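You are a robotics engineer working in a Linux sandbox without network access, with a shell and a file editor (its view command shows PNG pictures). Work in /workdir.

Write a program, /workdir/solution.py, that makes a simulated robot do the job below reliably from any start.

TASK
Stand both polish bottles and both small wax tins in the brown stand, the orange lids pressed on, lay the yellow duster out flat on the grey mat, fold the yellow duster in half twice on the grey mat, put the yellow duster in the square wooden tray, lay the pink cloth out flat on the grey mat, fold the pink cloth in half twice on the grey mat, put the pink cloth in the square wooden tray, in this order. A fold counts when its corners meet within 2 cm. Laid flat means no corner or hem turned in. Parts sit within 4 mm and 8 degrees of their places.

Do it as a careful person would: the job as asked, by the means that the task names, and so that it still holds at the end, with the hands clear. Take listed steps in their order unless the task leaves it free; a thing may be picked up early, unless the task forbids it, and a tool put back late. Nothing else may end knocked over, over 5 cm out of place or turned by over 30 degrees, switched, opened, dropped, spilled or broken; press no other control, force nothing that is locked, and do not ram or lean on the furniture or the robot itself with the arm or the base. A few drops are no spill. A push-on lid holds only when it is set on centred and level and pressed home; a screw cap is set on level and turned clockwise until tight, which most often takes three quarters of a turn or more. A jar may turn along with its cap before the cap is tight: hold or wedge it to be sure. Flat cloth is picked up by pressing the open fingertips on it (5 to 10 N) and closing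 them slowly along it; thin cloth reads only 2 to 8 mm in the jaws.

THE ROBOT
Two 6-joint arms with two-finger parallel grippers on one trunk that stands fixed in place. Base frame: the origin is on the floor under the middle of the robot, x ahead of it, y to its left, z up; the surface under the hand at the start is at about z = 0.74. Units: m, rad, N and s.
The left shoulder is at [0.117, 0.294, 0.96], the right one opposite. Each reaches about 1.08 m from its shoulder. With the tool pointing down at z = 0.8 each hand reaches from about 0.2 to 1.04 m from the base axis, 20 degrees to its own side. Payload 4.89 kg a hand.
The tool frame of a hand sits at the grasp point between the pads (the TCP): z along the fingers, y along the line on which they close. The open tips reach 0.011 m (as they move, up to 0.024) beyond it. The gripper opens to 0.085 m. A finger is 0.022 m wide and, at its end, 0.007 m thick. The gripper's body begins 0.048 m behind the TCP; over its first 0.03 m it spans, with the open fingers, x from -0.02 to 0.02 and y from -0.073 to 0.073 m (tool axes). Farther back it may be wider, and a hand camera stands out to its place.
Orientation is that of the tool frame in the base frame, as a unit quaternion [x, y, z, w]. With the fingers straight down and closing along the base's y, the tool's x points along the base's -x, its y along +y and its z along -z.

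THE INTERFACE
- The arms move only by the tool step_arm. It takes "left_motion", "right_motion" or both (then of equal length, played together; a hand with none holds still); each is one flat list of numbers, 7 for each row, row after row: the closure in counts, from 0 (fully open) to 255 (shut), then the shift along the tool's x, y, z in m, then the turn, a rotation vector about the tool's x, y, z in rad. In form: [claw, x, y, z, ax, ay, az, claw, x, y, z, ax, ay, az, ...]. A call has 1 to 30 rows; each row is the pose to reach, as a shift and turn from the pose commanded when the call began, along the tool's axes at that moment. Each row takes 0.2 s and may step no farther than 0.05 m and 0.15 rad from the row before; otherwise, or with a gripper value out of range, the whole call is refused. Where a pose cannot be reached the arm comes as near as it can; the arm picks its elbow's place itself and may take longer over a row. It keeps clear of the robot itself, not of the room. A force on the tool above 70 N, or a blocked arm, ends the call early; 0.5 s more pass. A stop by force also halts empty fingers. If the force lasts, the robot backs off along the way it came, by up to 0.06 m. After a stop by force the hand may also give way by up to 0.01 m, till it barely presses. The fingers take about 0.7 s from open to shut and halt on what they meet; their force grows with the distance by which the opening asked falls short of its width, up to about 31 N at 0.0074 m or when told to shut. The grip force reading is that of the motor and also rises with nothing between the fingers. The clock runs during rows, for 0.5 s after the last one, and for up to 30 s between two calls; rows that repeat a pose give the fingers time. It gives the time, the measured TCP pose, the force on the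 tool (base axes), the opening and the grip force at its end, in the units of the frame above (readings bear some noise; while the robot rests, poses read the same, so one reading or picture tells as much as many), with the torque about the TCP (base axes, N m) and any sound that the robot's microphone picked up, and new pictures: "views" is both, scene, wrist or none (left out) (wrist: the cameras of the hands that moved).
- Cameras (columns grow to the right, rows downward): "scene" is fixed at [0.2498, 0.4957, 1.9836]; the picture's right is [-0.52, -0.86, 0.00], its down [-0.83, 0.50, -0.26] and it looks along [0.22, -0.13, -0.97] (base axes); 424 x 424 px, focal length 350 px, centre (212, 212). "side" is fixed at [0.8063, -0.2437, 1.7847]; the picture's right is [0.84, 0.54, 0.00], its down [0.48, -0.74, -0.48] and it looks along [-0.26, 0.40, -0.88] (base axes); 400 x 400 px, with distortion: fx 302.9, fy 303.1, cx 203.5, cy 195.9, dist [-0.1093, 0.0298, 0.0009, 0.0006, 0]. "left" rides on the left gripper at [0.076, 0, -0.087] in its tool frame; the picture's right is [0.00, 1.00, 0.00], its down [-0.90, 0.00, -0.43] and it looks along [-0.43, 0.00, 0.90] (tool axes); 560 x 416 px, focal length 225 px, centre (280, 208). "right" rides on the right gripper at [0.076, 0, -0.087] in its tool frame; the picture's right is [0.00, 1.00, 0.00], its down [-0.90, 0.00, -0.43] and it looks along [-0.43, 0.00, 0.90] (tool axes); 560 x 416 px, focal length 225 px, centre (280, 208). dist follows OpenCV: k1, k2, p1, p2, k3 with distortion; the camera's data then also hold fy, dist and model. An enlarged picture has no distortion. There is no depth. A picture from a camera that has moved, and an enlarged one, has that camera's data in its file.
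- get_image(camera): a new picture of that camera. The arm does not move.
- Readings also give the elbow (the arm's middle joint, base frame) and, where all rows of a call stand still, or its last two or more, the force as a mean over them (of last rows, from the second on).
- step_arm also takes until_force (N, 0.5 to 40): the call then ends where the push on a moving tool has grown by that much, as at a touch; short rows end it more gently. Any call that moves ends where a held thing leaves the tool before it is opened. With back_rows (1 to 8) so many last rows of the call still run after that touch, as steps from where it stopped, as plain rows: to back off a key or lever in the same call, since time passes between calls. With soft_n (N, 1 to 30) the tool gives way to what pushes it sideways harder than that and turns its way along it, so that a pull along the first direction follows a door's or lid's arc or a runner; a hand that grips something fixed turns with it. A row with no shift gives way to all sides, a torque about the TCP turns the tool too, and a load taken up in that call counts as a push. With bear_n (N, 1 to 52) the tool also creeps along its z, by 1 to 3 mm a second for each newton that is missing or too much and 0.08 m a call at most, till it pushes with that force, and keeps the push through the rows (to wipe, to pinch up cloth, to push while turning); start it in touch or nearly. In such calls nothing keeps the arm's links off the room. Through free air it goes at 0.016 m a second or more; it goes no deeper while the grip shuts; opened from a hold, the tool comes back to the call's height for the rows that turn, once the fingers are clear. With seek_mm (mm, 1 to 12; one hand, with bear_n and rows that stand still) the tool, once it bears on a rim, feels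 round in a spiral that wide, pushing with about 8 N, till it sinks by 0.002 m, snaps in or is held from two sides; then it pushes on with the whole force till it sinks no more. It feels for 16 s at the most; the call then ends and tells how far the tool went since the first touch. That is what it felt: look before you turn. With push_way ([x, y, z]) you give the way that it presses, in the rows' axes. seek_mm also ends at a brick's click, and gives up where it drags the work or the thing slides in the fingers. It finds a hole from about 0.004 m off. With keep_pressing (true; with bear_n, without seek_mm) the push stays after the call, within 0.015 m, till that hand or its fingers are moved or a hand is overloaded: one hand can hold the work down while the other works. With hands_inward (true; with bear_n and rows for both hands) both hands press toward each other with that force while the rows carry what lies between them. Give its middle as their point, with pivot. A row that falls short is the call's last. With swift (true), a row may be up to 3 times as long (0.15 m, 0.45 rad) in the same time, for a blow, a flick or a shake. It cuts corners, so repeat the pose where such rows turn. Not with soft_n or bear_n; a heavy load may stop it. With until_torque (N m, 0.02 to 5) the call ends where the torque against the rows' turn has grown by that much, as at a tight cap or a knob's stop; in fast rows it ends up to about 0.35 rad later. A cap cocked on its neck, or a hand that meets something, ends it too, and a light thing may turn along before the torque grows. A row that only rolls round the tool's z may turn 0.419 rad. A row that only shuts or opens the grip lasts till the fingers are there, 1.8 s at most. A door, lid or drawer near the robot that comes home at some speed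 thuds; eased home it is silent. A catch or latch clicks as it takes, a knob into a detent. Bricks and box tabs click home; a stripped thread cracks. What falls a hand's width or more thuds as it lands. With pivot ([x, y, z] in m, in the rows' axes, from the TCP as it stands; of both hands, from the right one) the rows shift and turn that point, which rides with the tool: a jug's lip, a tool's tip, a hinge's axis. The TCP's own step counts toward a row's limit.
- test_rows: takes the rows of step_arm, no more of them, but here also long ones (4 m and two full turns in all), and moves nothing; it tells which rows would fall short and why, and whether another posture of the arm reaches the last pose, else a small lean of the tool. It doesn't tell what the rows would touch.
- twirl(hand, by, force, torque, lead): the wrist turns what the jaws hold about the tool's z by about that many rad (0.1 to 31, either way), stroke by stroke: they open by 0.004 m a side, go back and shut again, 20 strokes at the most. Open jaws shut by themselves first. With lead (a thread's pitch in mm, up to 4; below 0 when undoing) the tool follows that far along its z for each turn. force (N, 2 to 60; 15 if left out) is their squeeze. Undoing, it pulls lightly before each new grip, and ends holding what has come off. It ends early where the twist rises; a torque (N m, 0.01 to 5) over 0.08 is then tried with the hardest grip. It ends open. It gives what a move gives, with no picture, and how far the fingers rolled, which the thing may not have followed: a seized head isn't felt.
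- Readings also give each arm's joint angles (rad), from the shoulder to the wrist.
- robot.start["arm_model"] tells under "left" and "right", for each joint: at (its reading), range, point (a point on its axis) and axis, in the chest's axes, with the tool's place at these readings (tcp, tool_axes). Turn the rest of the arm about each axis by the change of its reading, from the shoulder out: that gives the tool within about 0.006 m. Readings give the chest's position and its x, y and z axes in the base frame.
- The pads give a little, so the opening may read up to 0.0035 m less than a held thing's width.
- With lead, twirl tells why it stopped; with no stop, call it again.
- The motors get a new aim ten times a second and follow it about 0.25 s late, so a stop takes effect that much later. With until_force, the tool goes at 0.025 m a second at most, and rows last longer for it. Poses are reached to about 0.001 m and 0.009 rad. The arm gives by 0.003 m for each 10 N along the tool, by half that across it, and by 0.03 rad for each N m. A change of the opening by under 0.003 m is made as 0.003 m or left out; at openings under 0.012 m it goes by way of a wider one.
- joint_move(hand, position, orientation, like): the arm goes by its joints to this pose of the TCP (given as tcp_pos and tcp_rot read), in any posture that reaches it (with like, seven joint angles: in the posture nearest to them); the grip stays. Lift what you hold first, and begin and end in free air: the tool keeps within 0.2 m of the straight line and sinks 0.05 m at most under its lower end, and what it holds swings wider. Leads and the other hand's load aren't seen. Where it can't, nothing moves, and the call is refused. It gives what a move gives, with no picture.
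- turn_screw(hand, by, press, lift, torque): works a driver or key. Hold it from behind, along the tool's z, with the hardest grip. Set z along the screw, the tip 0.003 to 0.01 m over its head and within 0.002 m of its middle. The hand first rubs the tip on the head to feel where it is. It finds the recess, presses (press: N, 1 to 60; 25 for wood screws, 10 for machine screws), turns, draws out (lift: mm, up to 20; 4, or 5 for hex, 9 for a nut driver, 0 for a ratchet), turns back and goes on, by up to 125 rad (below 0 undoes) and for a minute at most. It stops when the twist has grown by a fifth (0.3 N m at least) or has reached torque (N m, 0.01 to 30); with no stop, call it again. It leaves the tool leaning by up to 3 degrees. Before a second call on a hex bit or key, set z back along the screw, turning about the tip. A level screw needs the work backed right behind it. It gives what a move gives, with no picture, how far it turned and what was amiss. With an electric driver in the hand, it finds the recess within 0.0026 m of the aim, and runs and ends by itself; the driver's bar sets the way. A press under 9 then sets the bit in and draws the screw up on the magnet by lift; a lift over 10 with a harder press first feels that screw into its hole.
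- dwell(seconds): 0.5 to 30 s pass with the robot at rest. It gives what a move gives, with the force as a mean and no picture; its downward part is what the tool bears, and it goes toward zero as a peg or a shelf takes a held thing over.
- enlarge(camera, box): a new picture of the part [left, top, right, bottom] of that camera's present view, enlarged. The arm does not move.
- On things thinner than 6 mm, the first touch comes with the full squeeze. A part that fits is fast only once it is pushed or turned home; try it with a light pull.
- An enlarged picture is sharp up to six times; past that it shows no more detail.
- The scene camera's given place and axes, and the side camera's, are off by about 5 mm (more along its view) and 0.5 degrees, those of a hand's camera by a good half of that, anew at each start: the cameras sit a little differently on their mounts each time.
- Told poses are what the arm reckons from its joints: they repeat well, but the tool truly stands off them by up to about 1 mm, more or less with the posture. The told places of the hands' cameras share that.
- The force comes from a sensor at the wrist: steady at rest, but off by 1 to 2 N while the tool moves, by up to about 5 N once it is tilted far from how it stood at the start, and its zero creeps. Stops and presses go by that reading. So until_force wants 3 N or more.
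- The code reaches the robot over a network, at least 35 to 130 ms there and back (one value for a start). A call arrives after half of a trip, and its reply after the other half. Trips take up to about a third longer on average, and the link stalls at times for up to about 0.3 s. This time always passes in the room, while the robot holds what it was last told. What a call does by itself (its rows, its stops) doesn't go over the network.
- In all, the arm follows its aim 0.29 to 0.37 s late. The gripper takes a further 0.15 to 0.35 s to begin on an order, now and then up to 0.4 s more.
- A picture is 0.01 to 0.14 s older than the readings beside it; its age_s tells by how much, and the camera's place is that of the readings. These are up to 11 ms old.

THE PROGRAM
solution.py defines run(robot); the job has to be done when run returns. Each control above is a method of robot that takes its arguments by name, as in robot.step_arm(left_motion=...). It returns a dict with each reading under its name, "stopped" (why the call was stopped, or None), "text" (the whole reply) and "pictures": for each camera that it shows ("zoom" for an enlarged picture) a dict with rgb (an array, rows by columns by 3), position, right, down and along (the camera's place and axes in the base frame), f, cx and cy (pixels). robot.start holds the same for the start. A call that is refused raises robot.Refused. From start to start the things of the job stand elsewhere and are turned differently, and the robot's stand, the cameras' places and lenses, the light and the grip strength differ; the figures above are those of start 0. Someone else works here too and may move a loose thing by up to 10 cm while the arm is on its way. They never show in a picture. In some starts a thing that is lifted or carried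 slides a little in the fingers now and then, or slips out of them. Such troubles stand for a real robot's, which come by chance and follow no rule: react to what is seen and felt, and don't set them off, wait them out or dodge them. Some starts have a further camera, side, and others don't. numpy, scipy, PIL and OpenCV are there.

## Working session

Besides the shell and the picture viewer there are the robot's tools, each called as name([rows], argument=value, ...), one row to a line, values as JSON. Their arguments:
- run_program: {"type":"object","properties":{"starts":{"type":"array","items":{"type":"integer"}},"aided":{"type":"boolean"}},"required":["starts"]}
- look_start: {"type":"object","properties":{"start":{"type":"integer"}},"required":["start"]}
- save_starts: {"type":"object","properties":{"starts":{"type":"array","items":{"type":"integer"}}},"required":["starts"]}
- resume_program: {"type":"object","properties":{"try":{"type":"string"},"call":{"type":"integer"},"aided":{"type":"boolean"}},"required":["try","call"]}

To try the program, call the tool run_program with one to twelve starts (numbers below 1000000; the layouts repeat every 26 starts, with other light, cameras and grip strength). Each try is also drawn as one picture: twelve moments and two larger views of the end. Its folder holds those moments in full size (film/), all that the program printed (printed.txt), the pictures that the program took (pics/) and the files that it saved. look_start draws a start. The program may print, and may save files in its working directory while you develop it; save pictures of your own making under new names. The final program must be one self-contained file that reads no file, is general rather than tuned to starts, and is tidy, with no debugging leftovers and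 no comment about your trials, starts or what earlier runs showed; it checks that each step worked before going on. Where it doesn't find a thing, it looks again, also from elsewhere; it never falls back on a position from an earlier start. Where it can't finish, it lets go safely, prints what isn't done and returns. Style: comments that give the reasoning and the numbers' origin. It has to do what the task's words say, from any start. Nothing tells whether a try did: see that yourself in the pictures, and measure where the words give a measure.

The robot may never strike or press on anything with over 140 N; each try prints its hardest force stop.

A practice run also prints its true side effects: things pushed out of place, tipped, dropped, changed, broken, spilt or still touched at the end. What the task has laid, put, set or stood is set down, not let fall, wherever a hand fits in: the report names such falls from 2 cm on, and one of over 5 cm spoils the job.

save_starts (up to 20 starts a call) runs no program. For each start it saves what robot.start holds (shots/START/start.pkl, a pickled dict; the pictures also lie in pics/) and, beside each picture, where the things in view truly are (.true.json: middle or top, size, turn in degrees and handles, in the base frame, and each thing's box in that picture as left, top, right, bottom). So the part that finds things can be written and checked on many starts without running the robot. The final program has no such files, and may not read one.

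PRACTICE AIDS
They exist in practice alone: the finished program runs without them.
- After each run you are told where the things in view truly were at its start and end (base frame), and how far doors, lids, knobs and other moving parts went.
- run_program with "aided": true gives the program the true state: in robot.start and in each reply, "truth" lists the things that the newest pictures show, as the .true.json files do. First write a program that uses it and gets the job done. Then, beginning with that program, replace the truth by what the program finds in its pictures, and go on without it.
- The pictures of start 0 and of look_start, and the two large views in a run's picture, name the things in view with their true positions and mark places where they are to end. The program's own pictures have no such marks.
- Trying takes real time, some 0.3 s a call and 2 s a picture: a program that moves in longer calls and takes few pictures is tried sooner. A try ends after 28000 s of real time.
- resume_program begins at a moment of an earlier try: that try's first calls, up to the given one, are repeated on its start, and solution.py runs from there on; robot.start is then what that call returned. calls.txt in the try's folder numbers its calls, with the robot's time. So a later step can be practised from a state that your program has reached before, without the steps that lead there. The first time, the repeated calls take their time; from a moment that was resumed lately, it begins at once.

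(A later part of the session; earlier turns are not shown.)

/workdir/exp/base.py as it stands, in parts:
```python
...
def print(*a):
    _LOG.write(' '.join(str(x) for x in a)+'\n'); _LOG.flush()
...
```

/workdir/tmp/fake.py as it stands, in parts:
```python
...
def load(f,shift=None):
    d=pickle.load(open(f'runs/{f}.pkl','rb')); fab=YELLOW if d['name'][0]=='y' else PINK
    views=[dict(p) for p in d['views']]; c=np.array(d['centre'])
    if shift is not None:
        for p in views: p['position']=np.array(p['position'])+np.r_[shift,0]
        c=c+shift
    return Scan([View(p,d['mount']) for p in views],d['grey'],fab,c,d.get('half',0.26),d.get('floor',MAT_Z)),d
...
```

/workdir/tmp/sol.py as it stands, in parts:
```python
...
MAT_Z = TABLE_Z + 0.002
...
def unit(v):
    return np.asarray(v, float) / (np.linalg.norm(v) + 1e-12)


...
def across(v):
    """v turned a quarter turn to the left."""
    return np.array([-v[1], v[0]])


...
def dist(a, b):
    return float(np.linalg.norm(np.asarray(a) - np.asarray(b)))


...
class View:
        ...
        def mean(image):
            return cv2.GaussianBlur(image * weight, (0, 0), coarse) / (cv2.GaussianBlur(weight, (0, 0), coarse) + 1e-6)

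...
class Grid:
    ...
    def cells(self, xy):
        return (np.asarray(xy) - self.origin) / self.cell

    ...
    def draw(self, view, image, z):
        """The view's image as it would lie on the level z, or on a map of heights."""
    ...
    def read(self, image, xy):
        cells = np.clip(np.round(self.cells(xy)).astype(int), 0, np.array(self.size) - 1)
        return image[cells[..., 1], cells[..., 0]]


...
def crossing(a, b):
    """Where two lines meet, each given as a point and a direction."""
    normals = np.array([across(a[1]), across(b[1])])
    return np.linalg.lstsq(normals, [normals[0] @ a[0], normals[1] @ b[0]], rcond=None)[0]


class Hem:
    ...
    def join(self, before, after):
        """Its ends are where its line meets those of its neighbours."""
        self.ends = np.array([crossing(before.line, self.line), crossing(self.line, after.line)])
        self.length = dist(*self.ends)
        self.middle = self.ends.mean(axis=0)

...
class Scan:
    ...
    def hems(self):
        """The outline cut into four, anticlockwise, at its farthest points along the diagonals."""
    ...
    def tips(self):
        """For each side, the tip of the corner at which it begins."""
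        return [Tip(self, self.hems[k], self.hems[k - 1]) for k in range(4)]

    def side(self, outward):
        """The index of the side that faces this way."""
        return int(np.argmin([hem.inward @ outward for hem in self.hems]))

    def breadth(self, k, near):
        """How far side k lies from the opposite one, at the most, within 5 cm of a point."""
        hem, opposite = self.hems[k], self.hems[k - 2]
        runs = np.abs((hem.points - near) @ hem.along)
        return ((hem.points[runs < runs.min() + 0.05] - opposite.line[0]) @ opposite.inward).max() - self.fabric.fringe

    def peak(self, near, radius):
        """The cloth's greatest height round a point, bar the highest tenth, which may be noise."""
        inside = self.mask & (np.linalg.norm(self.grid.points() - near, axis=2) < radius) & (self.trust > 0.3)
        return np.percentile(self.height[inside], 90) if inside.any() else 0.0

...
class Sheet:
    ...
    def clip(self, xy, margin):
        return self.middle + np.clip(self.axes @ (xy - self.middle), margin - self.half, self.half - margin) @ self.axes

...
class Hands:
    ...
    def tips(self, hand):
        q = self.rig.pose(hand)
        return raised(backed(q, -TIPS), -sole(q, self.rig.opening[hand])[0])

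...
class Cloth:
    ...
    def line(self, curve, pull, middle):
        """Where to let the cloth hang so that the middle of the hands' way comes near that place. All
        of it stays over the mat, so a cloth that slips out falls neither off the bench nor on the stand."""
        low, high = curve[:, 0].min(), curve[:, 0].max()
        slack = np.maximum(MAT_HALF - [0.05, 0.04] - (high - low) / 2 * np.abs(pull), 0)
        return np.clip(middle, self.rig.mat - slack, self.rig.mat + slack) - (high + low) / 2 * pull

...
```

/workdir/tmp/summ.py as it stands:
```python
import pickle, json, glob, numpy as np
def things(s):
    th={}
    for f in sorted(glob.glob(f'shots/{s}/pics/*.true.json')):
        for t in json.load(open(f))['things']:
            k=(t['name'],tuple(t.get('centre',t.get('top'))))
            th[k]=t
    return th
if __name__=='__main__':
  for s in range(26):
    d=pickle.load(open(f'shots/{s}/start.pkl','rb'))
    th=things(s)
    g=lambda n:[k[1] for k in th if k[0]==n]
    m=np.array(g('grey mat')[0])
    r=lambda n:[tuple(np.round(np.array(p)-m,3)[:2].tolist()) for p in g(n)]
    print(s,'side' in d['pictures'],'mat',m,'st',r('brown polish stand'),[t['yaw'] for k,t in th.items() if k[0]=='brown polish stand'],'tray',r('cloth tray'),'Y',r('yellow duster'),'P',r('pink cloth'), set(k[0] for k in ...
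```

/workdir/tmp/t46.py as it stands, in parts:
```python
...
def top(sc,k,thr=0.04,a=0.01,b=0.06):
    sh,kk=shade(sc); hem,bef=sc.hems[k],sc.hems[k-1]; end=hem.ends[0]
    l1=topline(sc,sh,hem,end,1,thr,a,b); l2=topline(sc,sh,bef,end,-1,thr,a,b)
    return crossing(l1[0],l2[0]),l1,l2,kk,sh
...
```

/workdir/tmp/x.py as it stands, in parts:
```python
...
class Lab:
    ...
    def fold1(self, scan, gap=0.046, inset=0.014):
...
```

```bash
cd /workdir; export PYTHONPATH=$PYTHONPATH:tmp; cat > tmp/t47.py <<'E'
from t46 import *
D=sorted(pickle.load(open('tmp/fold0.pkl','rb'))+pickle.load(open('tmp/fold1.pkl','rb')),key=lambda o:o['f'])
nxt={}
for o in D:
    if o['act']=='FOLD2':
        c=o['c']; nxt[o['first']]=(np.linalg.norm(c[:,None,:2]-c[:,:2],axis=2).max()*1000,o['tip'])
for o in D:
    if o['act']!='FOLD1' or o['upper'].sum()!=2: continue
    sc=o['scan']; c=o['c']; u=o['u']; free=sc.side(u); hem=sc.hems[free]; u=-hem.inward; w=hem.along
    s=o['f'][9:12]+o['f'][-3:]+' len %3d'%(hem.length*1000)
    for k,end in ((free,hem.ends[0]),((free+1)%4,hem.ends[1])):
        a=min(np.flatnonzero(o['upper']),key=lambda a:dist(c[a,:2],end)); b=min(np.flatnonzero(~o['upper']),key=lambda a:dist(c[a,:2],end))
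        p,l1,l2,_,_=top(sc,k); A=np.array([u,w*np.sign((end-sc.middle)@w)]).T*1000
        opp=sc.hems[free-2]
        s+=' | true t-b %3d %3d z %2d/%2d err %3d %3d off %3d %3d top %3d B %3d tip %2d %2d'%(*((c[a,:2]-c[b,:2])@A),(c[a,2]-MAT_Z)*1000,(c[b,2]-MAT_Z)*1000,*((p-c[a,:2])@A),*((p-end)@A),(p-opp.line[0])@opp.inward*1000,sc.breadth(free,end)*1000,sc.tips[k].height*1000,sc.tips[k].short*1000)
    print(s,'-> %2d %.2f'%nxt[o['f']] if o['f'] in nxt else '')
E
python3 tmp/t47.py
```

```text
158y09 len 302 | true t-b  -1 -13 z  3/ 1 err   1   1 off   0 -13 top 154 B 154 tip  0  2 | true t-b  -1   5 z 14/ 1 err  -1   0 off  -3   1 top 152 B 156 tip 12  3 -> 49 0.85
159p05 len 298 | true t-b  -3   7 z  8/ 9 err   0 -29 off  -7 -30 top 150 B 156 tip  9  4 | true t-b  -9  -9 z  9/ 4 err   0   5 off -11  -1 top 148 B 157 tip  4  0 -> 22 1.10
159y05 len 297 | true t-b  -9  -7 z  5/ 7 err   0   1 off -11  -5 top 145 B 156 tip  6  1 | true t-b  -6   2 z  4/ 5 err   0  -1 off -10  -2 top 147 B 156 tip  4  3 -> 22 1.10
160y09 len 293 | true t-b  -6   4 z 13/11 err   0  -1 off  -9   0 top 147 B 156 tip 11  5 | true t-b -13 -16 z 14/ 1 err  11  16 off  -1   2 top 155 B 155 tip  1 -2 -> 31 1.10
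161y06 len 297 | true t-b  -7  -7 z  5/ 5 err   6   0 off  -1  -6 top 156 B 158 tip  5  1 | true t-b  -2   4 z  3/ 1 err   0  -1 off  -4   1 top 152 B 156 tip  0  0 
161y15 len 294 | true t-b  -7  -4 z  8/ 4 err   1   0 off  -6  -1 top 150 B 156 tip  4  0 | true t-b  -4   0 z  2/ 1 err   3  -2 off  -3   0 top 153 B 155 tip  1  0 
161y23 len 294 | true t-b  -3  -2 z  9/ 6 err   2   0 off  -1  -1 top 154 B 156 tip  4  0 | true t-b  -1  -1 z  6/ 2 err  -3  -2 off  -5  -2 top 151 B 156 tip  5  1 
163y07 len 296 | true t-b  -4   2 z  2/ 2 err   2   0 off  -4  -1 top 151 B 156 tip  1  1 | true t-b -13 -14 z 17/ 1 err  14  11 off  -3   1 top 154 B 156 tip  2  0 -> 17 1.10
166y14 len 293 | true t-b -17  -3 z 23/ 4 err  16   0 off  -2  -4 top 153 B 155 tip  4  0 | true t-b   0   3 z 13/10 err   2   1 off   0   0 top 153 B 155 tip 12  6 -> 37 0.60
167y18 len 296 | true t-b   0  -7 z 14/ 1 err  -2   1 off  -4  -5 top 152 B 157 tip 10  1 | true t-b  13  19 z  8/ 1 err  -1   0 off  -3   0 top 153 B 155 tip  6  0 -> 26 1.10
174y10 len 292 | true t-b  -4  -4 z  3/ 1 err  -1   1 off  -3   0 top 152 B 157 tip  0 -2 | true t-b  -6   2 z  6/ 8 err   5   0 off  -2   1 top 153 B 156 tip  6  0 -> 38 1.10
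175y05 len 293 | true t-b  -2   2 z  4/ 1 err   1  -1 off   0   0 top 155 B 156 tip  2  1 | true t-b  -6  -5 z 20/10 err   2   5 off  -4   0 top 151 B 156 tip  8  2 -> 43 1.10
175y12 len 291 | true t-b  -3   0 z  8/ 1 err  -2   0 off  -4   0 top 152 B 157 tip  5 -1 | true t-b   3   0 z 16/12 err   4   1 off  -2  -5 top 154 B 156 tip  6  5 -> 11 1.10
176y07 len 296 | true t-b -14  -7 z 11/ 2 err   6 -11 off  -6 -17 top 150 B 158 tip  0 -1 | true t-b  -3   4 z  6/ 7 err   1   0 off  -5  -1 top 152 B 157 tip  6  5 -> 26 0.85
179y06 len 294 | true t-b   1   1 z  3/ 1 err  -1  -1 off  -6   0 top 148 B 155 tip  2  1 | true t-b  -6  -6 z  7/ 1 err   4   0 off  -1  -5 top 155 B 155 tip  0 -1 -> 18 1.10
183y07 len 297 | true t-b  -3   9 z  2/ 1 err   0  -1 off  -3  -1 top 150 B 153 tip  3  1 | true t-b  -8 -11 z 16/ 6 err   0   8 off  -8   1 top 149 B 155 tip  4 -2 -> 25 1.10
208y35 len 296 | true t-b  -6   6 z 11/ 1 err   3   0 off  -4  -1 top 152 B 156 tip 11  3 | true t-b  -7 -12 z 11/ 9 err   0  11 off  -9   0 top 147 B 157 tip  7  1 -> 17 0.85
209y09 len 296 | true t-b  -5   3 z 10/ 1 err   2  -1 off  -6   0 top 149 B 153 tip  5  1 | true t-b  -7  -5 z  4/ 1 err   6 -12 off  -1 -17 top 155 B 157 tip  2  4 -> 26 0.85
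209y36 len 301 | true t-b  -1  -9 z  6/ 1 err   0   0 off  -3 -10 top 152 B 154 tip  1  0 | true t-b   1  10 z  6/ 9 err  -2  -1 off  -3  -3 top 148 B 152 tip  9  3 
210p12 len 297 | true t-b   2 -13 z  4/13 err -36   6 off -39  -8 top 118 B 157 tip 11  3 | true t-b  -2   4 z  8/ 1 err   0 -27 off  -3 -26 top 154 B 156 tip  8  0 -> 24 0.60
210y13 len 297 | true t-b  -3 -11 z  9/ 7 err   2  -4 off  -2 -16 top 153 B 154 tip  6 -1 | true t-b  11  18 z 20/ 1 err   0   1 off  -5   0 top 150 B 154 tip 16  0 -> 27 0.60
211y08 len 291 | true t-b  -9  -5 z  5/ 5 err   8   3 off  -3   2 top 152 B 154 tip  5  0 | true t-b  -6  -6 z 13/ 1 err -15   4 off -24   0 top 132 B 155 tip  2  1 -> 21 1.10
211y40 len 291 | true t-b -12  -6 z  6/ 8 err   2   5 off  -8   1 top 147 B 155 tip  9 -2 | true t-b   0   0 z 11/ 1 err   0  -1 off  -2  -3 top 154 B 156 tip 11  2 
212y12 len 293 | true t-b  -7   3 z  9/ 1 err  -4   0 off -11  -1 top 144 B 156 tip  3  5 | true t-b  -1  -6 z 13/ 5 err   2   0 off  -3   0 top 152 B 156 tip  9  3 -> 27 1.10
213y04 len 298 | true t-b  -8  -4 z  3/ 1 err   7   2 off  -1   1 top 155 B 156 tip  4 -1 | true t-b  -5   7 z  1/ 1 err   4  -1 off  -2  -2 top 153 B 156 tip  1  5 -> 26 0.85
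213y20 len 297 | true t-b -14  -7 z 15/10 err   1   0 off -13  -7 top 144 B 158 tip  9  1 | true t-b  -4   4 z  8/ 6 err   3  -1 off  -4   0 top 152 B 156 tip  4  4 -> 49 0.85
214y15 len 296 | true t-b -11  -7 z  8/ 4 err   8   3 off  -3   0 top 152 B 155 tip  5  0 | true t-b   7  13 z  5/ 1 err   5   1 off  -1  -2 top 155 B 157 tip  6  6 -> 22 0.85
215y06 len 297 | true t-b -10   1 z  3/ 1 err   9  -1 off   0  -1 top 155 B 155 tip  0  1 | true t-b   0   0 z 13/11 err   3   4 off  -2   0 top 152 B 153 tip  9  6 -> 13 1.10
215y16 len 297 | true t-b  -2   7 z  5/ 6 err   1   0 off  -2  -1 top 152 B 155 tip  4  3 | true t-b  -9  -7 z  4/ 2 err   8   5 off  -1   1 top 155 B 157 tip  1  0 -> 18 1.10
216y19 len 300 | true t-b -11 -12 z 16/ 1 err -12   9 off -27  -1 top 128 B 156 tip  0  1 | true t-b  -2   4 z 12/ 3 err   1   2 off  -5   0 top 151 B 155 tip 12  5 -> 45 0.85
216y33 len 293 | true t-b -17  -7 z 22/ 6 err  -8   6 off -29   0 top 126 B 156 tip  4  1 | true t-b   4  13 z 16/ 1 err   1   0 off  -8  -2 top 148 B 156 tip 15  6 
227y10 len 293 | true t-b  12  20 z 20/ 1 err  -4   2 off  -7   3 top 149 B 156 tip 20  5 | true t-b  -6  -4 z  7/ 4 err  -1   4 off  -6   0 top 150 B 156 tip  3 -2 -> 29 1.10
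231y08 len 295 | true t-b   5  19 z  6/ 1 err   0  -2 off  -8   1 top 147 B 155 tip  6  4 | true t-b  -9  -8 z  4/ 3 err   2   0 off  -6  -8 top 150 B 156 tip  4 -1 -> 23 1.10
231y23 len 298 | true t-b   3  19 z  5/ 1 err   0   1 off -11  -1 top 146 B 157 tip  5  6 | true t-b -16 -28 z  3/ 1 err  17   1 off  -1 -20 top 155 B 156 tip  1 -1 -> 37 1.10
```

```bash
cd /workdir; export PYTHONPATH=$PYTHONPATH:tmp; sed -n 1,60p runs/077_start212/log.txt | cut -c1-260
```

```text
mat [0.852 0.01 ] 0.09731230602312937
mount [ 4.6641  5.6065 -0.1507 -0.8583 -1.3207 -1.58  ] 680 0.0017173448324202534 0.00030211540089939565
mat [0.856 0.006] 0.10944824607014353
mount [ 4.5586  1.6866 -0.2455 -2.942  -2.4676 -2.1298] 652 0.002291207711398513 0.0001592373150736126
box (0.7243959307670593, array([ 1.024, -0.394]), array([-0.0262,  0.9997]))
PARTSFAILED skipped
parts done 43.2 58.78419089317322
CLOTH yellow duster
scan y 1 57.1 81 area 0.0150 open 0.19 e1 141 e2 216 [1.0, 0.0, 0.0, 0.0, 0.0, 0.0] [[0.77, 0.332, 0.741], [0.776, 0.414, 0.741], [0.716, 0.541, 0.757], [0.744, 0.373, 0.752]]
  flaws 0.003 [(0.223, 124), (0.197, 172), (0.14, 60), (0.016, 18)]
  plans 8 1.4
ONE ['left'] [0. 1.] 0.05 -1.6 False
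  bear 66.3 [(0.7416, 6.39)]
  shut 73.6 [(0.745, 9.25, 0.0034)]
  lifted 75.0 [(0.0034, 14.0)]
  laid 90.2 [0.0034]
scan y 2 107.3 245 area 0.0261 open 0.31 e1 69 e2 279 [0.3, 0.0, 0.0, 0.0, 0.0, 0.66, 0.0] [[0.746, 0.243, 0.756], [0.721, 0.03, 0.748], [0.767, -0.021, 0.754], [0.8, 0.256, 0.758]]
  flaws 0.006 [(0.177, 14), (0.165, -64), (0.14, -11), (0.118, -155), (0.02, 169)]
  plans 144 2.69
PAIR 0.17 False 0.25 [-1.  0.] plain 0.39
  bear 119.0 [(0.7441, 4.26), (0.7412, 4.43)]
  shut 127.4 [(0.7459, 6.28, 0.0027), (0.743, 6.06, 0.0023)]
  lifted 128.8 [(0.0019, 9.0), (0.0023, 6.2)]
  stretch 137.3 0.28710214195247113 0.002897858047528898 [(array([ 0.6,  1.3, -1. ]), 0.0019), (array([-1.3,  1.7,  1.6]), 0.0023)]
  laid 144.6 [0.0019, 0.0023]
scan y 3 166.0 377 area 0.0410 open 0.46 e1 281 e2 363 [0.0, 0.0, 0.0, 0.01, 0.93] [[0.645, 0.2, 0.753], [0.824, 0.023, 0.743], [0.613, -0.162, 0.748], [0.797, 0.055, 0.748]]
  flaws 0.002 [(0.235, -163), (0.216, 176), (0.192, 149), (0.067, -164), (0.025, -11)]
  plans 144 2.55
PAIR 0.21 False 0.17 [1. 0.] plain 0.39
  bear 177.6 [(0.7427, 4.53), (0.743, 4.56)]
  shut 186.0 [(0.744, 6.42, 0.0065), (0.7441, 6.26, 0.0076)]
  lifted 187.4 [(0.0023, 44.9), (0.0072, 40.7)]
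  stretch 194.7 0.20988298731612196 0.041987357344459436 [(array([ 0.3, -1.7, -0.6]), 0.0023), (array([-1.3,  1.7,  0.4]), 0.0076)]
  laid 201.2 [0.0023, 0.0072]
scan y 4 224.0 619 area 0.0902 open 0.98 e1 291 e2 423 [0.28, 0.0, 0.0, 0.0, 0.0, 0.0, 0.26, 0.13, 0.09, 0.92] [[1.048, 0.146, 0.751], [0.764, 0.146, 0.753], [0.753, -0.157, 0.751], [1.044, -0.155, 0.752]]
  flaws 0.006 [(0.015, 129)]
DRAG [ 0.049 -0.049] 0.016
  plans 3 1.24
scan y 5 250.6 684 area 0.0892 open 0.98 e1 292 e2 424 [0.1, 0.01, 0.0, 0.0, 0.0, 0.0, 0.6, 0.0, 0.0, 0.0, 0.0, 0.2, 0.08, 0.83] [[1.059, 0.135, 0.75], [0.776, 0.13, 0.753], [0.768, -0.173, 0.751], [1.06, -0.17, 0.752]]
  flaws 0.007 [(0.015, 129)]
  plans 4 0.48
IRON 0.015 129 ['right']
scan y 6 279.2 756 area 0.0892 open 0.98 e1 292 e2 424 [0.47, 0.07, 0.0, 0.04, 0.0, 0.0, 0.0, 0.0, 0.14, 0.97, 0.92] [[1.059, 0.135, 0.75], [0.772, 0.133, 0.753], [0.768, -0.173, 0.751], [1.06, -0.17, 0.752]]
  flaws 0.006 [(0.012, 142), (0.012, 48)]
DRAG [-0.049 -0.049] 0.014
  plans 14 0.31
scan y 7 303.2 823 area 0.0906 open 0.99 e1 292 e2 424 [0.04, 0.0, 0.0, 0.0, 0.0, 0.42, 0.92, 1.0] [[1.014, 0.085, 0.75], [0.729, 0.088, 0.753], [0.72, -0.221, 0.75], [1.012, -0.217, 0.752]]
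  flaws 0.005 [(0.011, 141)]
  plans 144 1.85
PAIR 0.87 True 0.28 [-1.  0.] plain 0.34
  bear 315.0 [(0.7428, 4.23), (0.741, 4.79)]
  shut 327.1 [(0.7441, 6.08, 0.0027), (0.7428, 6.15, 0.0027)]
  lifted 328.5 [(0.0027, 9.5), (0.0023, 14.3)]
  laid 338.7 [0.0027, 0.0023]
scan y 8 358.2 1042 area 0.0911 open 1.00 e1 291 e2 428 [0.34, 0.77, 0.6, 0.95] [[0.913, 0.159, 0.747], [0.625, 0.147, 0.757], [0.622, -0.155, 0.749], [0.913, -0.149, 0.752]]
  flaws 0.003 [(0.013, 150)]
DRAG [ 0.065 -0.027] 0.018
  plans 16 0.68
scan y 9 383.8 1106 area 0.0904 open 0.99 e1 290 e2 427 [0.63, 0.0, 0.0, 0.0, 0.0, 0.46, 0.31, 0.95] [[0.966, 0.134, 0.75], [0.68, 0.115, 0.757], [0.687, -0.189, 0.749], [0.977, -0.174, 0.752]]
  flaws 0.004 [(0.013, 146), (0.013, -39)]
```

```bash
cd /workdir; export PYTHONPATH=$PYTHONPATH:tmp; cat > tmp/t48.py <<'E'
import sys,glob,re,ast,pickle,numpy as np
from collections import defaultdict
S=defaultdict(list)
for run in sys.argv[1:]:
  for d in sorted(glob.glob('runs/%s_*'%run)):
    L=open(d+'/log.txt').read().replace('array','').split('\n'); act=None; hist=['']*4; name=None; shown=False
    for l in L:
        if re.match('ONE|PAIR|UNFOLD',l): act=l
        elif l.startswith('TROUBLE'): act=None
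        elif re.match('FOLD1|IRON|DRAG',l): act=l
        elif re.match('[A-Z]{3}',l): act=None
        elif l.startswith('scan') and '[[' in l:
            c=np.array(ast.literal_eval(l[l.index('[['):])); w=l.split(); op=float(w[w.index('open')+1])
            if w[1]!=name: name=w[1]; hist=['']*4; shown=False
            if act and act[:3] in('ONE','PAI','UNF'):
                p=pickle.load(open('%s/scan_%s%02d.pkl'%(d,w[1],int(w[2])),'rb')); h=np.array(p['hung'])
                if act[:3]=='ONE':
                    for i in range(4):
                        if np.linalg.norm(c[i,:2]-h)<0.06: hist[i]+='o'
                elif act[:3]=='PAI':
                    pull=np.array([float(x) for x in re.search(r'\[(.*?)\]',act)[1].split()])
                    whole='True' in act
                    for i in range(4):
                        if (c[i,:2]-h)@pull>-0.03 and abs((c[i,:2]-h)@[-pull[1],pull[0]])<0.19: hist[i]+='P' if whole else 'p'
            sides=sorted(np.linalg.norm(c[i,:2]-c[(i+1)%4,:2]) for i in range(4))
            if op>0.93 and not shown:
                shown=True
                print(d[-3:],w[1]+w[2].ljust(2),'open',op,' '.join('%2d%-4s'%((c[i,2]-0.742)*1000,hist[i]) for i in range(4)))
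                for i in range(4): S['held' if hist[i] else 'never'].append((c[i,2]-0.742)*1000)
            if act and act[:5]=='FOLD1':
                for i in range(4): S['F held' if hist[i] else 'F never'].append((prev[i,2]-0.742)*1000)
            act=None; prev=c
for k,v in S.items(): print(k,len(v),np.percentile(v,[10,25,50,75,90]).round())
E
python3 tmp/t48.py 072 077
```

```text
158 y6  open 0.97  8P     1      4oo   15P   
159 y4  open 0.97  1      1      1p     1p   
159 p4  open 0.97  1p     7      1opP   1P   
160 y8  open 1.0  9oppP 11pp    9p     1oP  
161 y5  open 0.99  1p     3      1o     9p   
163 y4  open 0.97  1P    16p     6p     1oP  
166 y7  open 0.97  2pp    8p     2      1p   
167 y10 open 0.97  1ppp   1p     1pp    6pp  
174 y6  open 0.95  1p     1p    22ppP   1ppP 
175 y4  open 0.99 19o     1p     9pP    1P   
176 y5  open 0.98  1      1oP    1P     9o   
176 p5  open 0.96  6P     1o     6Pp   11op  
179 y4  open 0.98  1p     4      4     19opp 
179 p6  open 0.94  1p     1p     1     -1p   
183 y5  open 0.99  1op    7      1P    13P   
208 y6  open 0.99  1      1p     1pp    2p   
209 y6  open 0.99  5o     1pP   10P    20op  
210 y4  open 0.98  2      6p    11opp   1p   
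210 p6  open 0.98  7p     1pP    1oP    9    
211 y6  open 0.97  1pp    1p     1      1p   
212 y4  open 0.98  9op   11      9p    10op  
213 y3  open 0.98  1      2      1oP    1P   
214 y10 open 0.97  1o     4      2oP   24oP  
215 y4  open 0.99  1      1p     7P     1oP  
216 y6  open 0.96  1op    8      6      1p   
220 y9  open 0.98  7pP    2pP   10p     5    
227 y4  open 0.96  1opp   3      1     13op  
231 y4  open 0.97  1P    15p     1      1oP  
held 86 [ 1.  1.  1.  9. 13.]
never 26 [1. 1. 2. 5. 8.]
F held 121 [ 1.  1.  4. 10. 16.]
F never 15 [1. 1. 1. 4. 6.]
```

```bash
cd /workdir; export PYTHONPATH=$PYTHONPATH:tmp; cat > tmp/t49.py <<'E'
from fake import *
def shade(sc,rise):
    z=cv2.GaussianBlur(np.maximum(sc.height,0).astype('f4'),(0,0),2)+sc.floor+rise if rise is not None and rise<0.5 else sc.floor+rise-1
    rgb=np.mean([sc.grid.draw(v,cv2.GaussianBlur(v.rgb.astype('f4'),(0,0),0.6),z) for v in sc.views],axis=0)
    red,green=np.log(rgb[...,0]+5),np.log(rgb[...,1]+5)
    return (red-(0.15 if sc.fabric.name[0]=='p' else 0)*(green-red)).astype('f4')
def topline(sc,shs,hem,end,sense,thr,a,b,cap):
    along=hem.along*sense
    runs=np.arange(a,b,0.001); depths=np.arange(-0.008,0.042,0.0005); slopes=np.arange(-0.35,0.351,0.025)
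    pts=end+runs[:,None]*along+(depths[:,None,None]+slopes[:,None]*(runs-runs.mean()))[...,None]*hem.inward
    f=lambda im,p: cv2.remap(im,sc.grid.cells(p).reshape(-1,len(runs),2).astype('f4'),None,cv2.INTER_LINEAR).reshape(p.shape[:-1])
    S=np.max([np.clip(f(sh,pts+0.001*hem.inward)-f(sh,pts-0.001*hem.inward),-cap,cap).mean(-1) for sh in shs],axis=0)
    best=S.max(1); pk=[i for i in range(len(best)) if best[i]>=best[max(0,i-6):i+7].max() and best[i]>thr]
    i=pk[-1] if pk else int(np.argmax(best)); s=slopes[S[i].argmax()]
    return (end+runs.mean()*along+depths[i]*hem.inward, unit(along+s*hem.inward))
D=sorted(pickle.load(open('tmp/fold0.pkl','rb'))+pickle.load(open('tmp/fold1.pkl','rb')),key=lambda o:o['f'])
D=[o for o in D if o['order'] is not None and o['act']!='FOLD1']
def run(rises,thr,a,b,cap,show=False):
    E=[];R=[]
    for o in D:
        sc=o['scan']; c=o['c'][o['order']]; m=c[:,:2].mean(0); u=o['u']
        k2=sc.side(u); v=across(u)*np.sign((m-sc.middle)@across(u)); k1=sc.side(v)
        k=k1 if (k1-k2)%4==1 else k2; end=sc.hems[k].ends[0]
        shs=[o.setdefault(('sh',r),None) if o.get(('sh',r)) is not None else o.__setitem__(('sh',r),shade(sc,r)) or o[('sh',r)] for r in rises]
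        p=crossing(topline(sc,shs,sc.hems[k],end,1,thr,a,b,cap),topline(sc,shs,sc.hems[k-1],end,-1,thr,a,b,cap))
        E.append(dist(p,c[3,:2])*1000)
        crown=sc.hems[k2-2]; spine=sc.hems[k1-2]; level=np.median(sc.height[sc.mask])
        R.append((np.linalg.norm(c[:,None,:2]-c[:,:2],axis=2).max()*1000,sc.breadth(k2,end)*1000,sc.breadth(k1,end)*1000,(p-crown.line[0])@crown.inward*1000,(p-spine.line[0])@spine.inward*1000,o['tip'],(sc.peak(p,0.025)-level)*1000,(sc.peak(sc.middle,0.2)-level)*1000,sc.tips[k].height*1000,sc.tips[k].short*1000,dist(p,sc.tips[k].xy)*1000))
    print(rises,thr,a,b,cap,'median %.1f mean %.1f >8: %d of %d'%(np.median(E),np.mean(E),np.sum(np.array(E)>8),len(E)))
    return np.array(R)
if __name__=='__main__':
  for rises in ((0,),(0,0.006),(0,0.005,0.01),(1.008,1.014,1.02)):
    for thr,a,b,cap in ((0.04,0.01,0.06,0.12),(0.045,0.012,0.055,0.12),(0.035,0.015,0.065,0.08),(0.04,0.015,0.055,0.08)):
        run(rises,thr,a,b,cap)
E
time python3 tmp/t49.py
```

```text
(0,) 0.04 0.01 0.06 0.12 median 2.8 mean 5.1 >8: 17 of 87
(0,) 0.045 0.012 0.055 0.12 median 3.5 mean 5.3 >8: 17 of 87
(0,) 0.035 0.015 0.065 0.08 median 3.0 mean 5.1 >8: 18 of 87
(0,) 0.04 0.015 0.055 0.08 median 2.7 mean 5.0 >8: 15 of 87
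(0, 0.006) 0.04 0.01 0.06 0.12 median 3.7 mean 5.4 >8: 19 of 87
(0, 0.006) 0.045 0.012 0.055 0.12 median 4.1 mean 5.5 >8: 20 of 87
(0, 0.006) 0.035 0.015 0.065 0.08 median 3.9 mean 5.3 >8: 19 of 87
(0, 0.006) 0.04 0.015 0.055 0.08 median 3.8 mean 5.3 >8: 13 of 87
(0, 0.005, 0.01) 0.04 0.01 0.06 0.12 median 5.1 mean 6.1 >8: 18 of 87
(0, 0.005, 0.01) 0.045 0.012 0.055 0.12 median 5.6 mean 6.0 >8: 19 of 87
(0, 0.005, 0.01) 0.035 0.015 0.065 0.08 median 5.3 mean 6.0 >8: 18 of 87
(0, 0.005, 0.01) 0.04 0.015 0.055 0.08 median 5.1 mean 5.7 >8: 15 of 87
(1.008, 1.014, 1.02) 0.04 0.01 0.06 0.12 median 5.0 mean 6.5 >8: 26 of 87
(1.008, 1.014, 1.02) 0.045 0.012 0.055 0.12 median 4.6 mean 5.8 >8: 20 of 87
(1.008, 1.014, 1.02) 0.035 0.015 0.065 0.08 median 4.5 mean 5.6 >8: 21 of 87
(1.008, 1.014, 1.02) 0.04 0.015 0.055 0.08 median 4.5 mean 5.9 >8: 19 of 87
real	1m3.940s
user	1m1.749s
sys	0m5.845s
```

```bash
cd /workdir; export PYTHONPATH=$PYTHONPATH:tmp; cat > tmp/t50.py <<'E'
from t49 import *
R=run((0,),0.04,0.015,0.055,0.08)
np.save('tmp/R.npy',R); pickle.dump([(o['f'][9:12]+o['f'][-3:],o['act']) for o in D],open('tmp/Rn.pkl','wb'))
E
python3 tmp/t50.py; cat > tmp/t51.py <<'E'
import numpy as np,pickle
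R=np.load('tmp/R.npy'); N=pickle.load(open('tmp/Rn.pkl','rb'))
xy,S,W,U,V,tip,pk,pkall,th,ts,dt=R.T
def auc(E,m): 
    g,b=E[m&(xy<=20.4)],E[m&(xy>20.4)]; return (g[:,None]<b).mean()
m=np.ones(len(xy),bool)
for cu in (270,276,282):
  for wv in (0.5,0.75,1):
    for wp in (0,0.5,1):
      Eu=S-np.minimum(np.minimum(U,cu-U),288-S); Ev=W-np.minimum(V,312-W)
      E=np.hypot(Eu,wv*Ev)+wp*np.maximum(pk-3,0)
      print(cu,wv,wp,'auc %.2f'%auc(E,m),'corr %.2f'%np.corrcoef(E,xy)[0,1],'bias %.1f'%np.median(xy-E))
Eu=S-np.minimum(np.minimum(U,276-U),288-S); Ev=W-np.minimum(V,312-W); E=np.hypot(Eu,0.75*Ev)+0.5*np.maximum(pk-3,0)
for i in np.argsort(E)[:50]: print(*N[i],'tip %.2f'%tip[i],'true %2d est %2d'%(xy[i],E[i]),' S %d W %d U %d V %d pk %d all %d th %d ts %d dt %d'%(S[i],W[i],U[i],V[i],pk[i],pkall[i],th[i],ts[i],dt[i]))
E
python3 tmp/t51.py
```

```text
(0,) 0.04 0.015 0.055 0.08 median 2.7 mean 5.0 >8: 15 of 87
270 0.5 0 auc 0.78 corr 0.61 bias 0.4
270 0.5 0.5 auc 0.79 corr 0.62 bias -0.6
270 0.5 1 auc 0.80 corr 0.62 bias -1.8
270 0.75 0 auc 0.75 corr 0.60 bias -0.5
270 0.75 0.5 auc 0.77 corr 0.61 bias -2.0
270 0.75 1 auc 0.77 corr 0.62 bias -2.9
270 1 0 auc 0.71 corr 0.56 bias -1.9
270 1 0.5 auc 0.73 corr 0.58 bias -2.4
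270 1 1 auc 0.74 corr 0.59 bias -4.1
276 0.5 0 auc 0.83 corr 0.57 bias 3.0
276 0.5 0.5 auc 0.84 corr 0.58 bias 1.1
276 0.5 1 auc 0.85 corr 0.58 bias -0.6
276 0.75 0 auc 0.80 corr 0.55 bias 1.8
276 0.75 0.5 auc 0.82 corr 0.56 bias 0.1
276 0.75 1 auc 0.82 corr 0.57 bias -1.8
276 1 0 auc 0.75 corr 0.51 bias 0.5
276 1 0.5 auc 0.76 corr 0.52 bias -0.9
276 1 1 auc 0.77 corr 0.53 bias -2.6
282 0.5 0 auc 0.85 corr 0.50 bias 3.4
282 0.5 0.5 auc 0.87 corr 0.52 bias 2.3
282 0.5 1 auc 0.87 corr 0.52 bias -0.1
282 0.75 0 auc 0.81 corr 0.49 bias 3.2
282 0.75 0.5 auc 0.83 corr 0.50 bias 1.3
282 0.75 1 auc 0.84 corr 0.51 bias -0.9
282 1 0 auc 0.77 corr 0.45 bias 2.1
282 1 0.5 auc 0.78 corr 0.46 bias 0.1
282 1 1 auc 0.79 corr 0.47 bias -1.7
208y37 FOLD2 tip 0.85 true 17 est  8  S 141 W 158 U 139 V 156 pk 8 all 14 th 12 ts 2 dt 1
208y38 SHIFT tip 0.85 true 17 est  9  S 142 W 156 U 140 V 154 pk 8 all 12 th 12 ts 1 dt 0
208y39 ALIGN tip 0.85 true 13 est 11  S 139 W 159 U 134 V 158 pk 11 all 11 th 13 ts 2 dt 2
212y15 ALIGN tip 1.10 true 28 est 11  S 146 W 154 U 136 V 157 pk 5 all 15 th 14 ts 3 dt 7
175y13 FOLD2 tip 1.10 true 11 est 12  S 148 W 158 U 138 V 150 pk -3 all 4 th 0 ts -2 dt 11
212y14 SHIFT tip 1.10 true 28 est 12  S 146 W 154 U 134 V 156 pk 4 all 10 th 14 ts 2 dt 9
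163y09 SHIFT tip 1.10 true 18 est 12  S 144 W 157 U 142 V 155 pk 6 all 9 th 2 ts 0 dt 3
231y24 FOLD2 tip 1.10 true 37 est 12  S 143 W 157 U 142 V 157 pk 7 all 11 th 19 ts 0 dt 3
179y08 SHIFT tip 1.10 true 17 est 13  S 148 W 154 U 140 V 150 pk 2 all 6 th 0 ts 0 dt 6
175y14 SHIFT tip 1.10 true 11 est 13  S 148 W 161 U 138 V 154 pk 0 all 6 th 1 ts 0 dt 10
179y09 STOW tip 1.10 true  8 est 14  S 146 W 157 U 142 V 155 pk 6 all 8 th 3 ts -1 dt 4
159y06 FOLD2 tip 1.10 true 22 est 14  S 149 W 156 U 140 V 155 pk 0 all 4 th 5 ts 6 dt 7
214y18 SHIFT tip 0.85 true 23 est 14  S 149 W 159 U 138 V 157 pk 3 all 6 th 5 ts 4 dt 6
159y07 SHIFT tip 1.10 true 21 est 14  S 150 W 156 U 140 V 155 pk 0 all 4 th 3 ts 4 dt 7
163y10 STOWx tip 1.10 true 17 est 15  S 144 W 157 U 144 V 155 pk 6 all 6 th 0 ts 0 dt 2
214y17 FOLD2 tip 0.85 true 22 est 15  S 149 W 159 U 140 V 160 pk 4 all 6 th 2 ts 2 dt 8
212y13 FOLD2 tip 1.10 true 27 est 15  S 148 W 160 U 134 V 157 pk 2 all 13 th 14 ts 9 dt 14
213y26 SHIFT tip 0.85 true 43 est 16  S 150 W 157 U 141 V 156 pk 1 all 6 th 9 ts 6 dt 10
214y19 ALIGN tip 0.85 true 19 est 17  S 151 W 158 U 137 V 157 pk 6 all 7 th 2 ts 1 dt 13
179y07 FOLD2 tip 1.10 true 18 est 18  S 147 W 157 U 146 V 154 pk 3 all 6 th 0 ts -2 dt 2
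213y25 ALIGN tip 0.85 true 43 est 18  S 151 W 157 U 142 V 155 pk 1 all 6 th 9 ts 6 dt 10
176y11 STOW tip 0.85 true  8 est 19  S 147 W 158 U 144 V 157 pk 8 all 5 th 5 ts -1 dt 4
159y08 STOW tip 1.10 true  7 est 19  S 147 W 159 U 147 V 156 pk 2 all 3 th 6 ts 2 dt 3
227y11 FOLD2 tip 1.10 true 29 est 19  S 150 W 154 U 141 V 153 pk 10 all 8 th 9 ts 0 dt 4
210y16 SHIFT tip 0.60 true 27 est 20  S 148 W 158 U 130 V 157 pk 7 all 12 th 10 ts 2 dt 15
163y11 STOWx tip 1.10 true 25 est 20  S 138 W 158 U 126 V 138 pk 6 all 9 th 0 ts 0 dt 22
215y09 ALIGN tip 1.10 true 14 est 20  S 152 W 159 U 140 V 146 pk 4 all 7 th 0 ts 2 dt 15
215y08 SHIFT tip 1.10 true 12 est 20  S 149 W 158 U 143 V 142 pk 3 all 5 th 1 ts 2 dt 12
210y17 ALIGN tip 0.60 true 23 est 20  S 148 W 157 U 128 V 156 pk 4 all 7 th 11 ts 2 dt 19
213y27 SHIFT tip 0.85 true 42 est 21  S 153 W 156 U 143 V 155 pk 2 all 7 th 9 ts 5 dt 11
216y23 ALIGN tip 0.85 true 40 est 21  S 148 W 165 U 141 V 163 pk 8 all 6 th 17 ts 6 dt 0
215y07 FOLD2 tip 1.10 true 13 est 21  S 149 W 160 U 145 V 147 pk 2 all 6 th 1 ts 2 dt 11
211y11 SHIFT tip 1.10 true 20 est 22  S 141 W 169 U 133 V 156 pk 1 all 8 th 5 ts 1 dt 14
227y13 ALIGN tip 1.10 true 33 est 23  S 151 W 157 U 142 V 156 pk 11 all 8 th 3 ts 0 dt 8
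231y09 FOLD2 tip 1.10 true 23 est 23  S 142 W 158 U 121 V 152 pk 5 all 11 th 15 ts 1 dt 19
167y19 FOLD2 tip 1.10 true 26 est 23  S 154 W 161 U 137 V 154 pk 5 all 5 th 0 ts 9 dt 11
163y12 STOW tip 1.10 true 29 est 23  S 153 W 158 U 130 V 154 pk 3 all 11 th 2 ts -1 dt 24
227y12 SHIFT tip 1.10 true 29 est 24  S 150 W 156 U 145 V 154 pk 11 all 8 th 3 ts -2 dt 3
213y28 SHIFT tip 0.85 true 42 est 24  S 155 W 158 U 144 V 158 pk 1 all 8 th 9 ts 5 dt 13
216y22 SHIFT tip 0.85 true 44 est 24  S 151 W 161 U 144 V 161 pk 7 all 6 th 17 ts 5 dt 1
210y18 STOW tip 0.60 true 26 est 24  S 143 W 158 U 121 V 156 pk 6 all 6 th 6 ts -1 dt 23
183y11 STOWx tip 1.10 true 23 est 25  S 154 W 163 U 132 V 160 pk 3 all 10 th 6 ts 3 dt 22
163y08 FOLD2 tip 1.10 true 17 est 25  S 150 W 158 U 148 V 149 pk 6 all 5 th 1 ts 1 dt 7
211y10 FOLD2 tip 1.10 true 21 est 25  S 138 W 171 U 127 V 156 pk 1 all 9 th 3 ts 0 dt 14
210y15 FOLD2 tip 0.60 true 27 est 25  S 146 W 157 U 123 V 156 pk 7 all 14 th 7 ts 1 dt 21
209y12 ALIGN tip 0.85 true 25 est 25  S 155 W 161 U 136 V 155 pk 5 all 8 th 4 ts 7 dt 16
209y10 FOLD2 tip 0.85 true 26 est 25  S 155 W 161 U 137 V 155 pk 4 all 10 th 2 ts 6 dt 18
215y21 ALIGN tip 1.10 true 20 est 25  S 146 W 165 U 125 V 163 pk 3 all 12 th 5 ts 0 dt 19
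160y12 STOW tip 1.10 true 24 est 26  S 153 W 159 U 140 V 138 pk 6 all 6 th 1 ts -18 dt 23
211y12 ALIGN tip 1.10 true 20 est 26  S 142 W 171 U 128 V 158 pk 2 all 11 th 3 ts 1 dt 15
```

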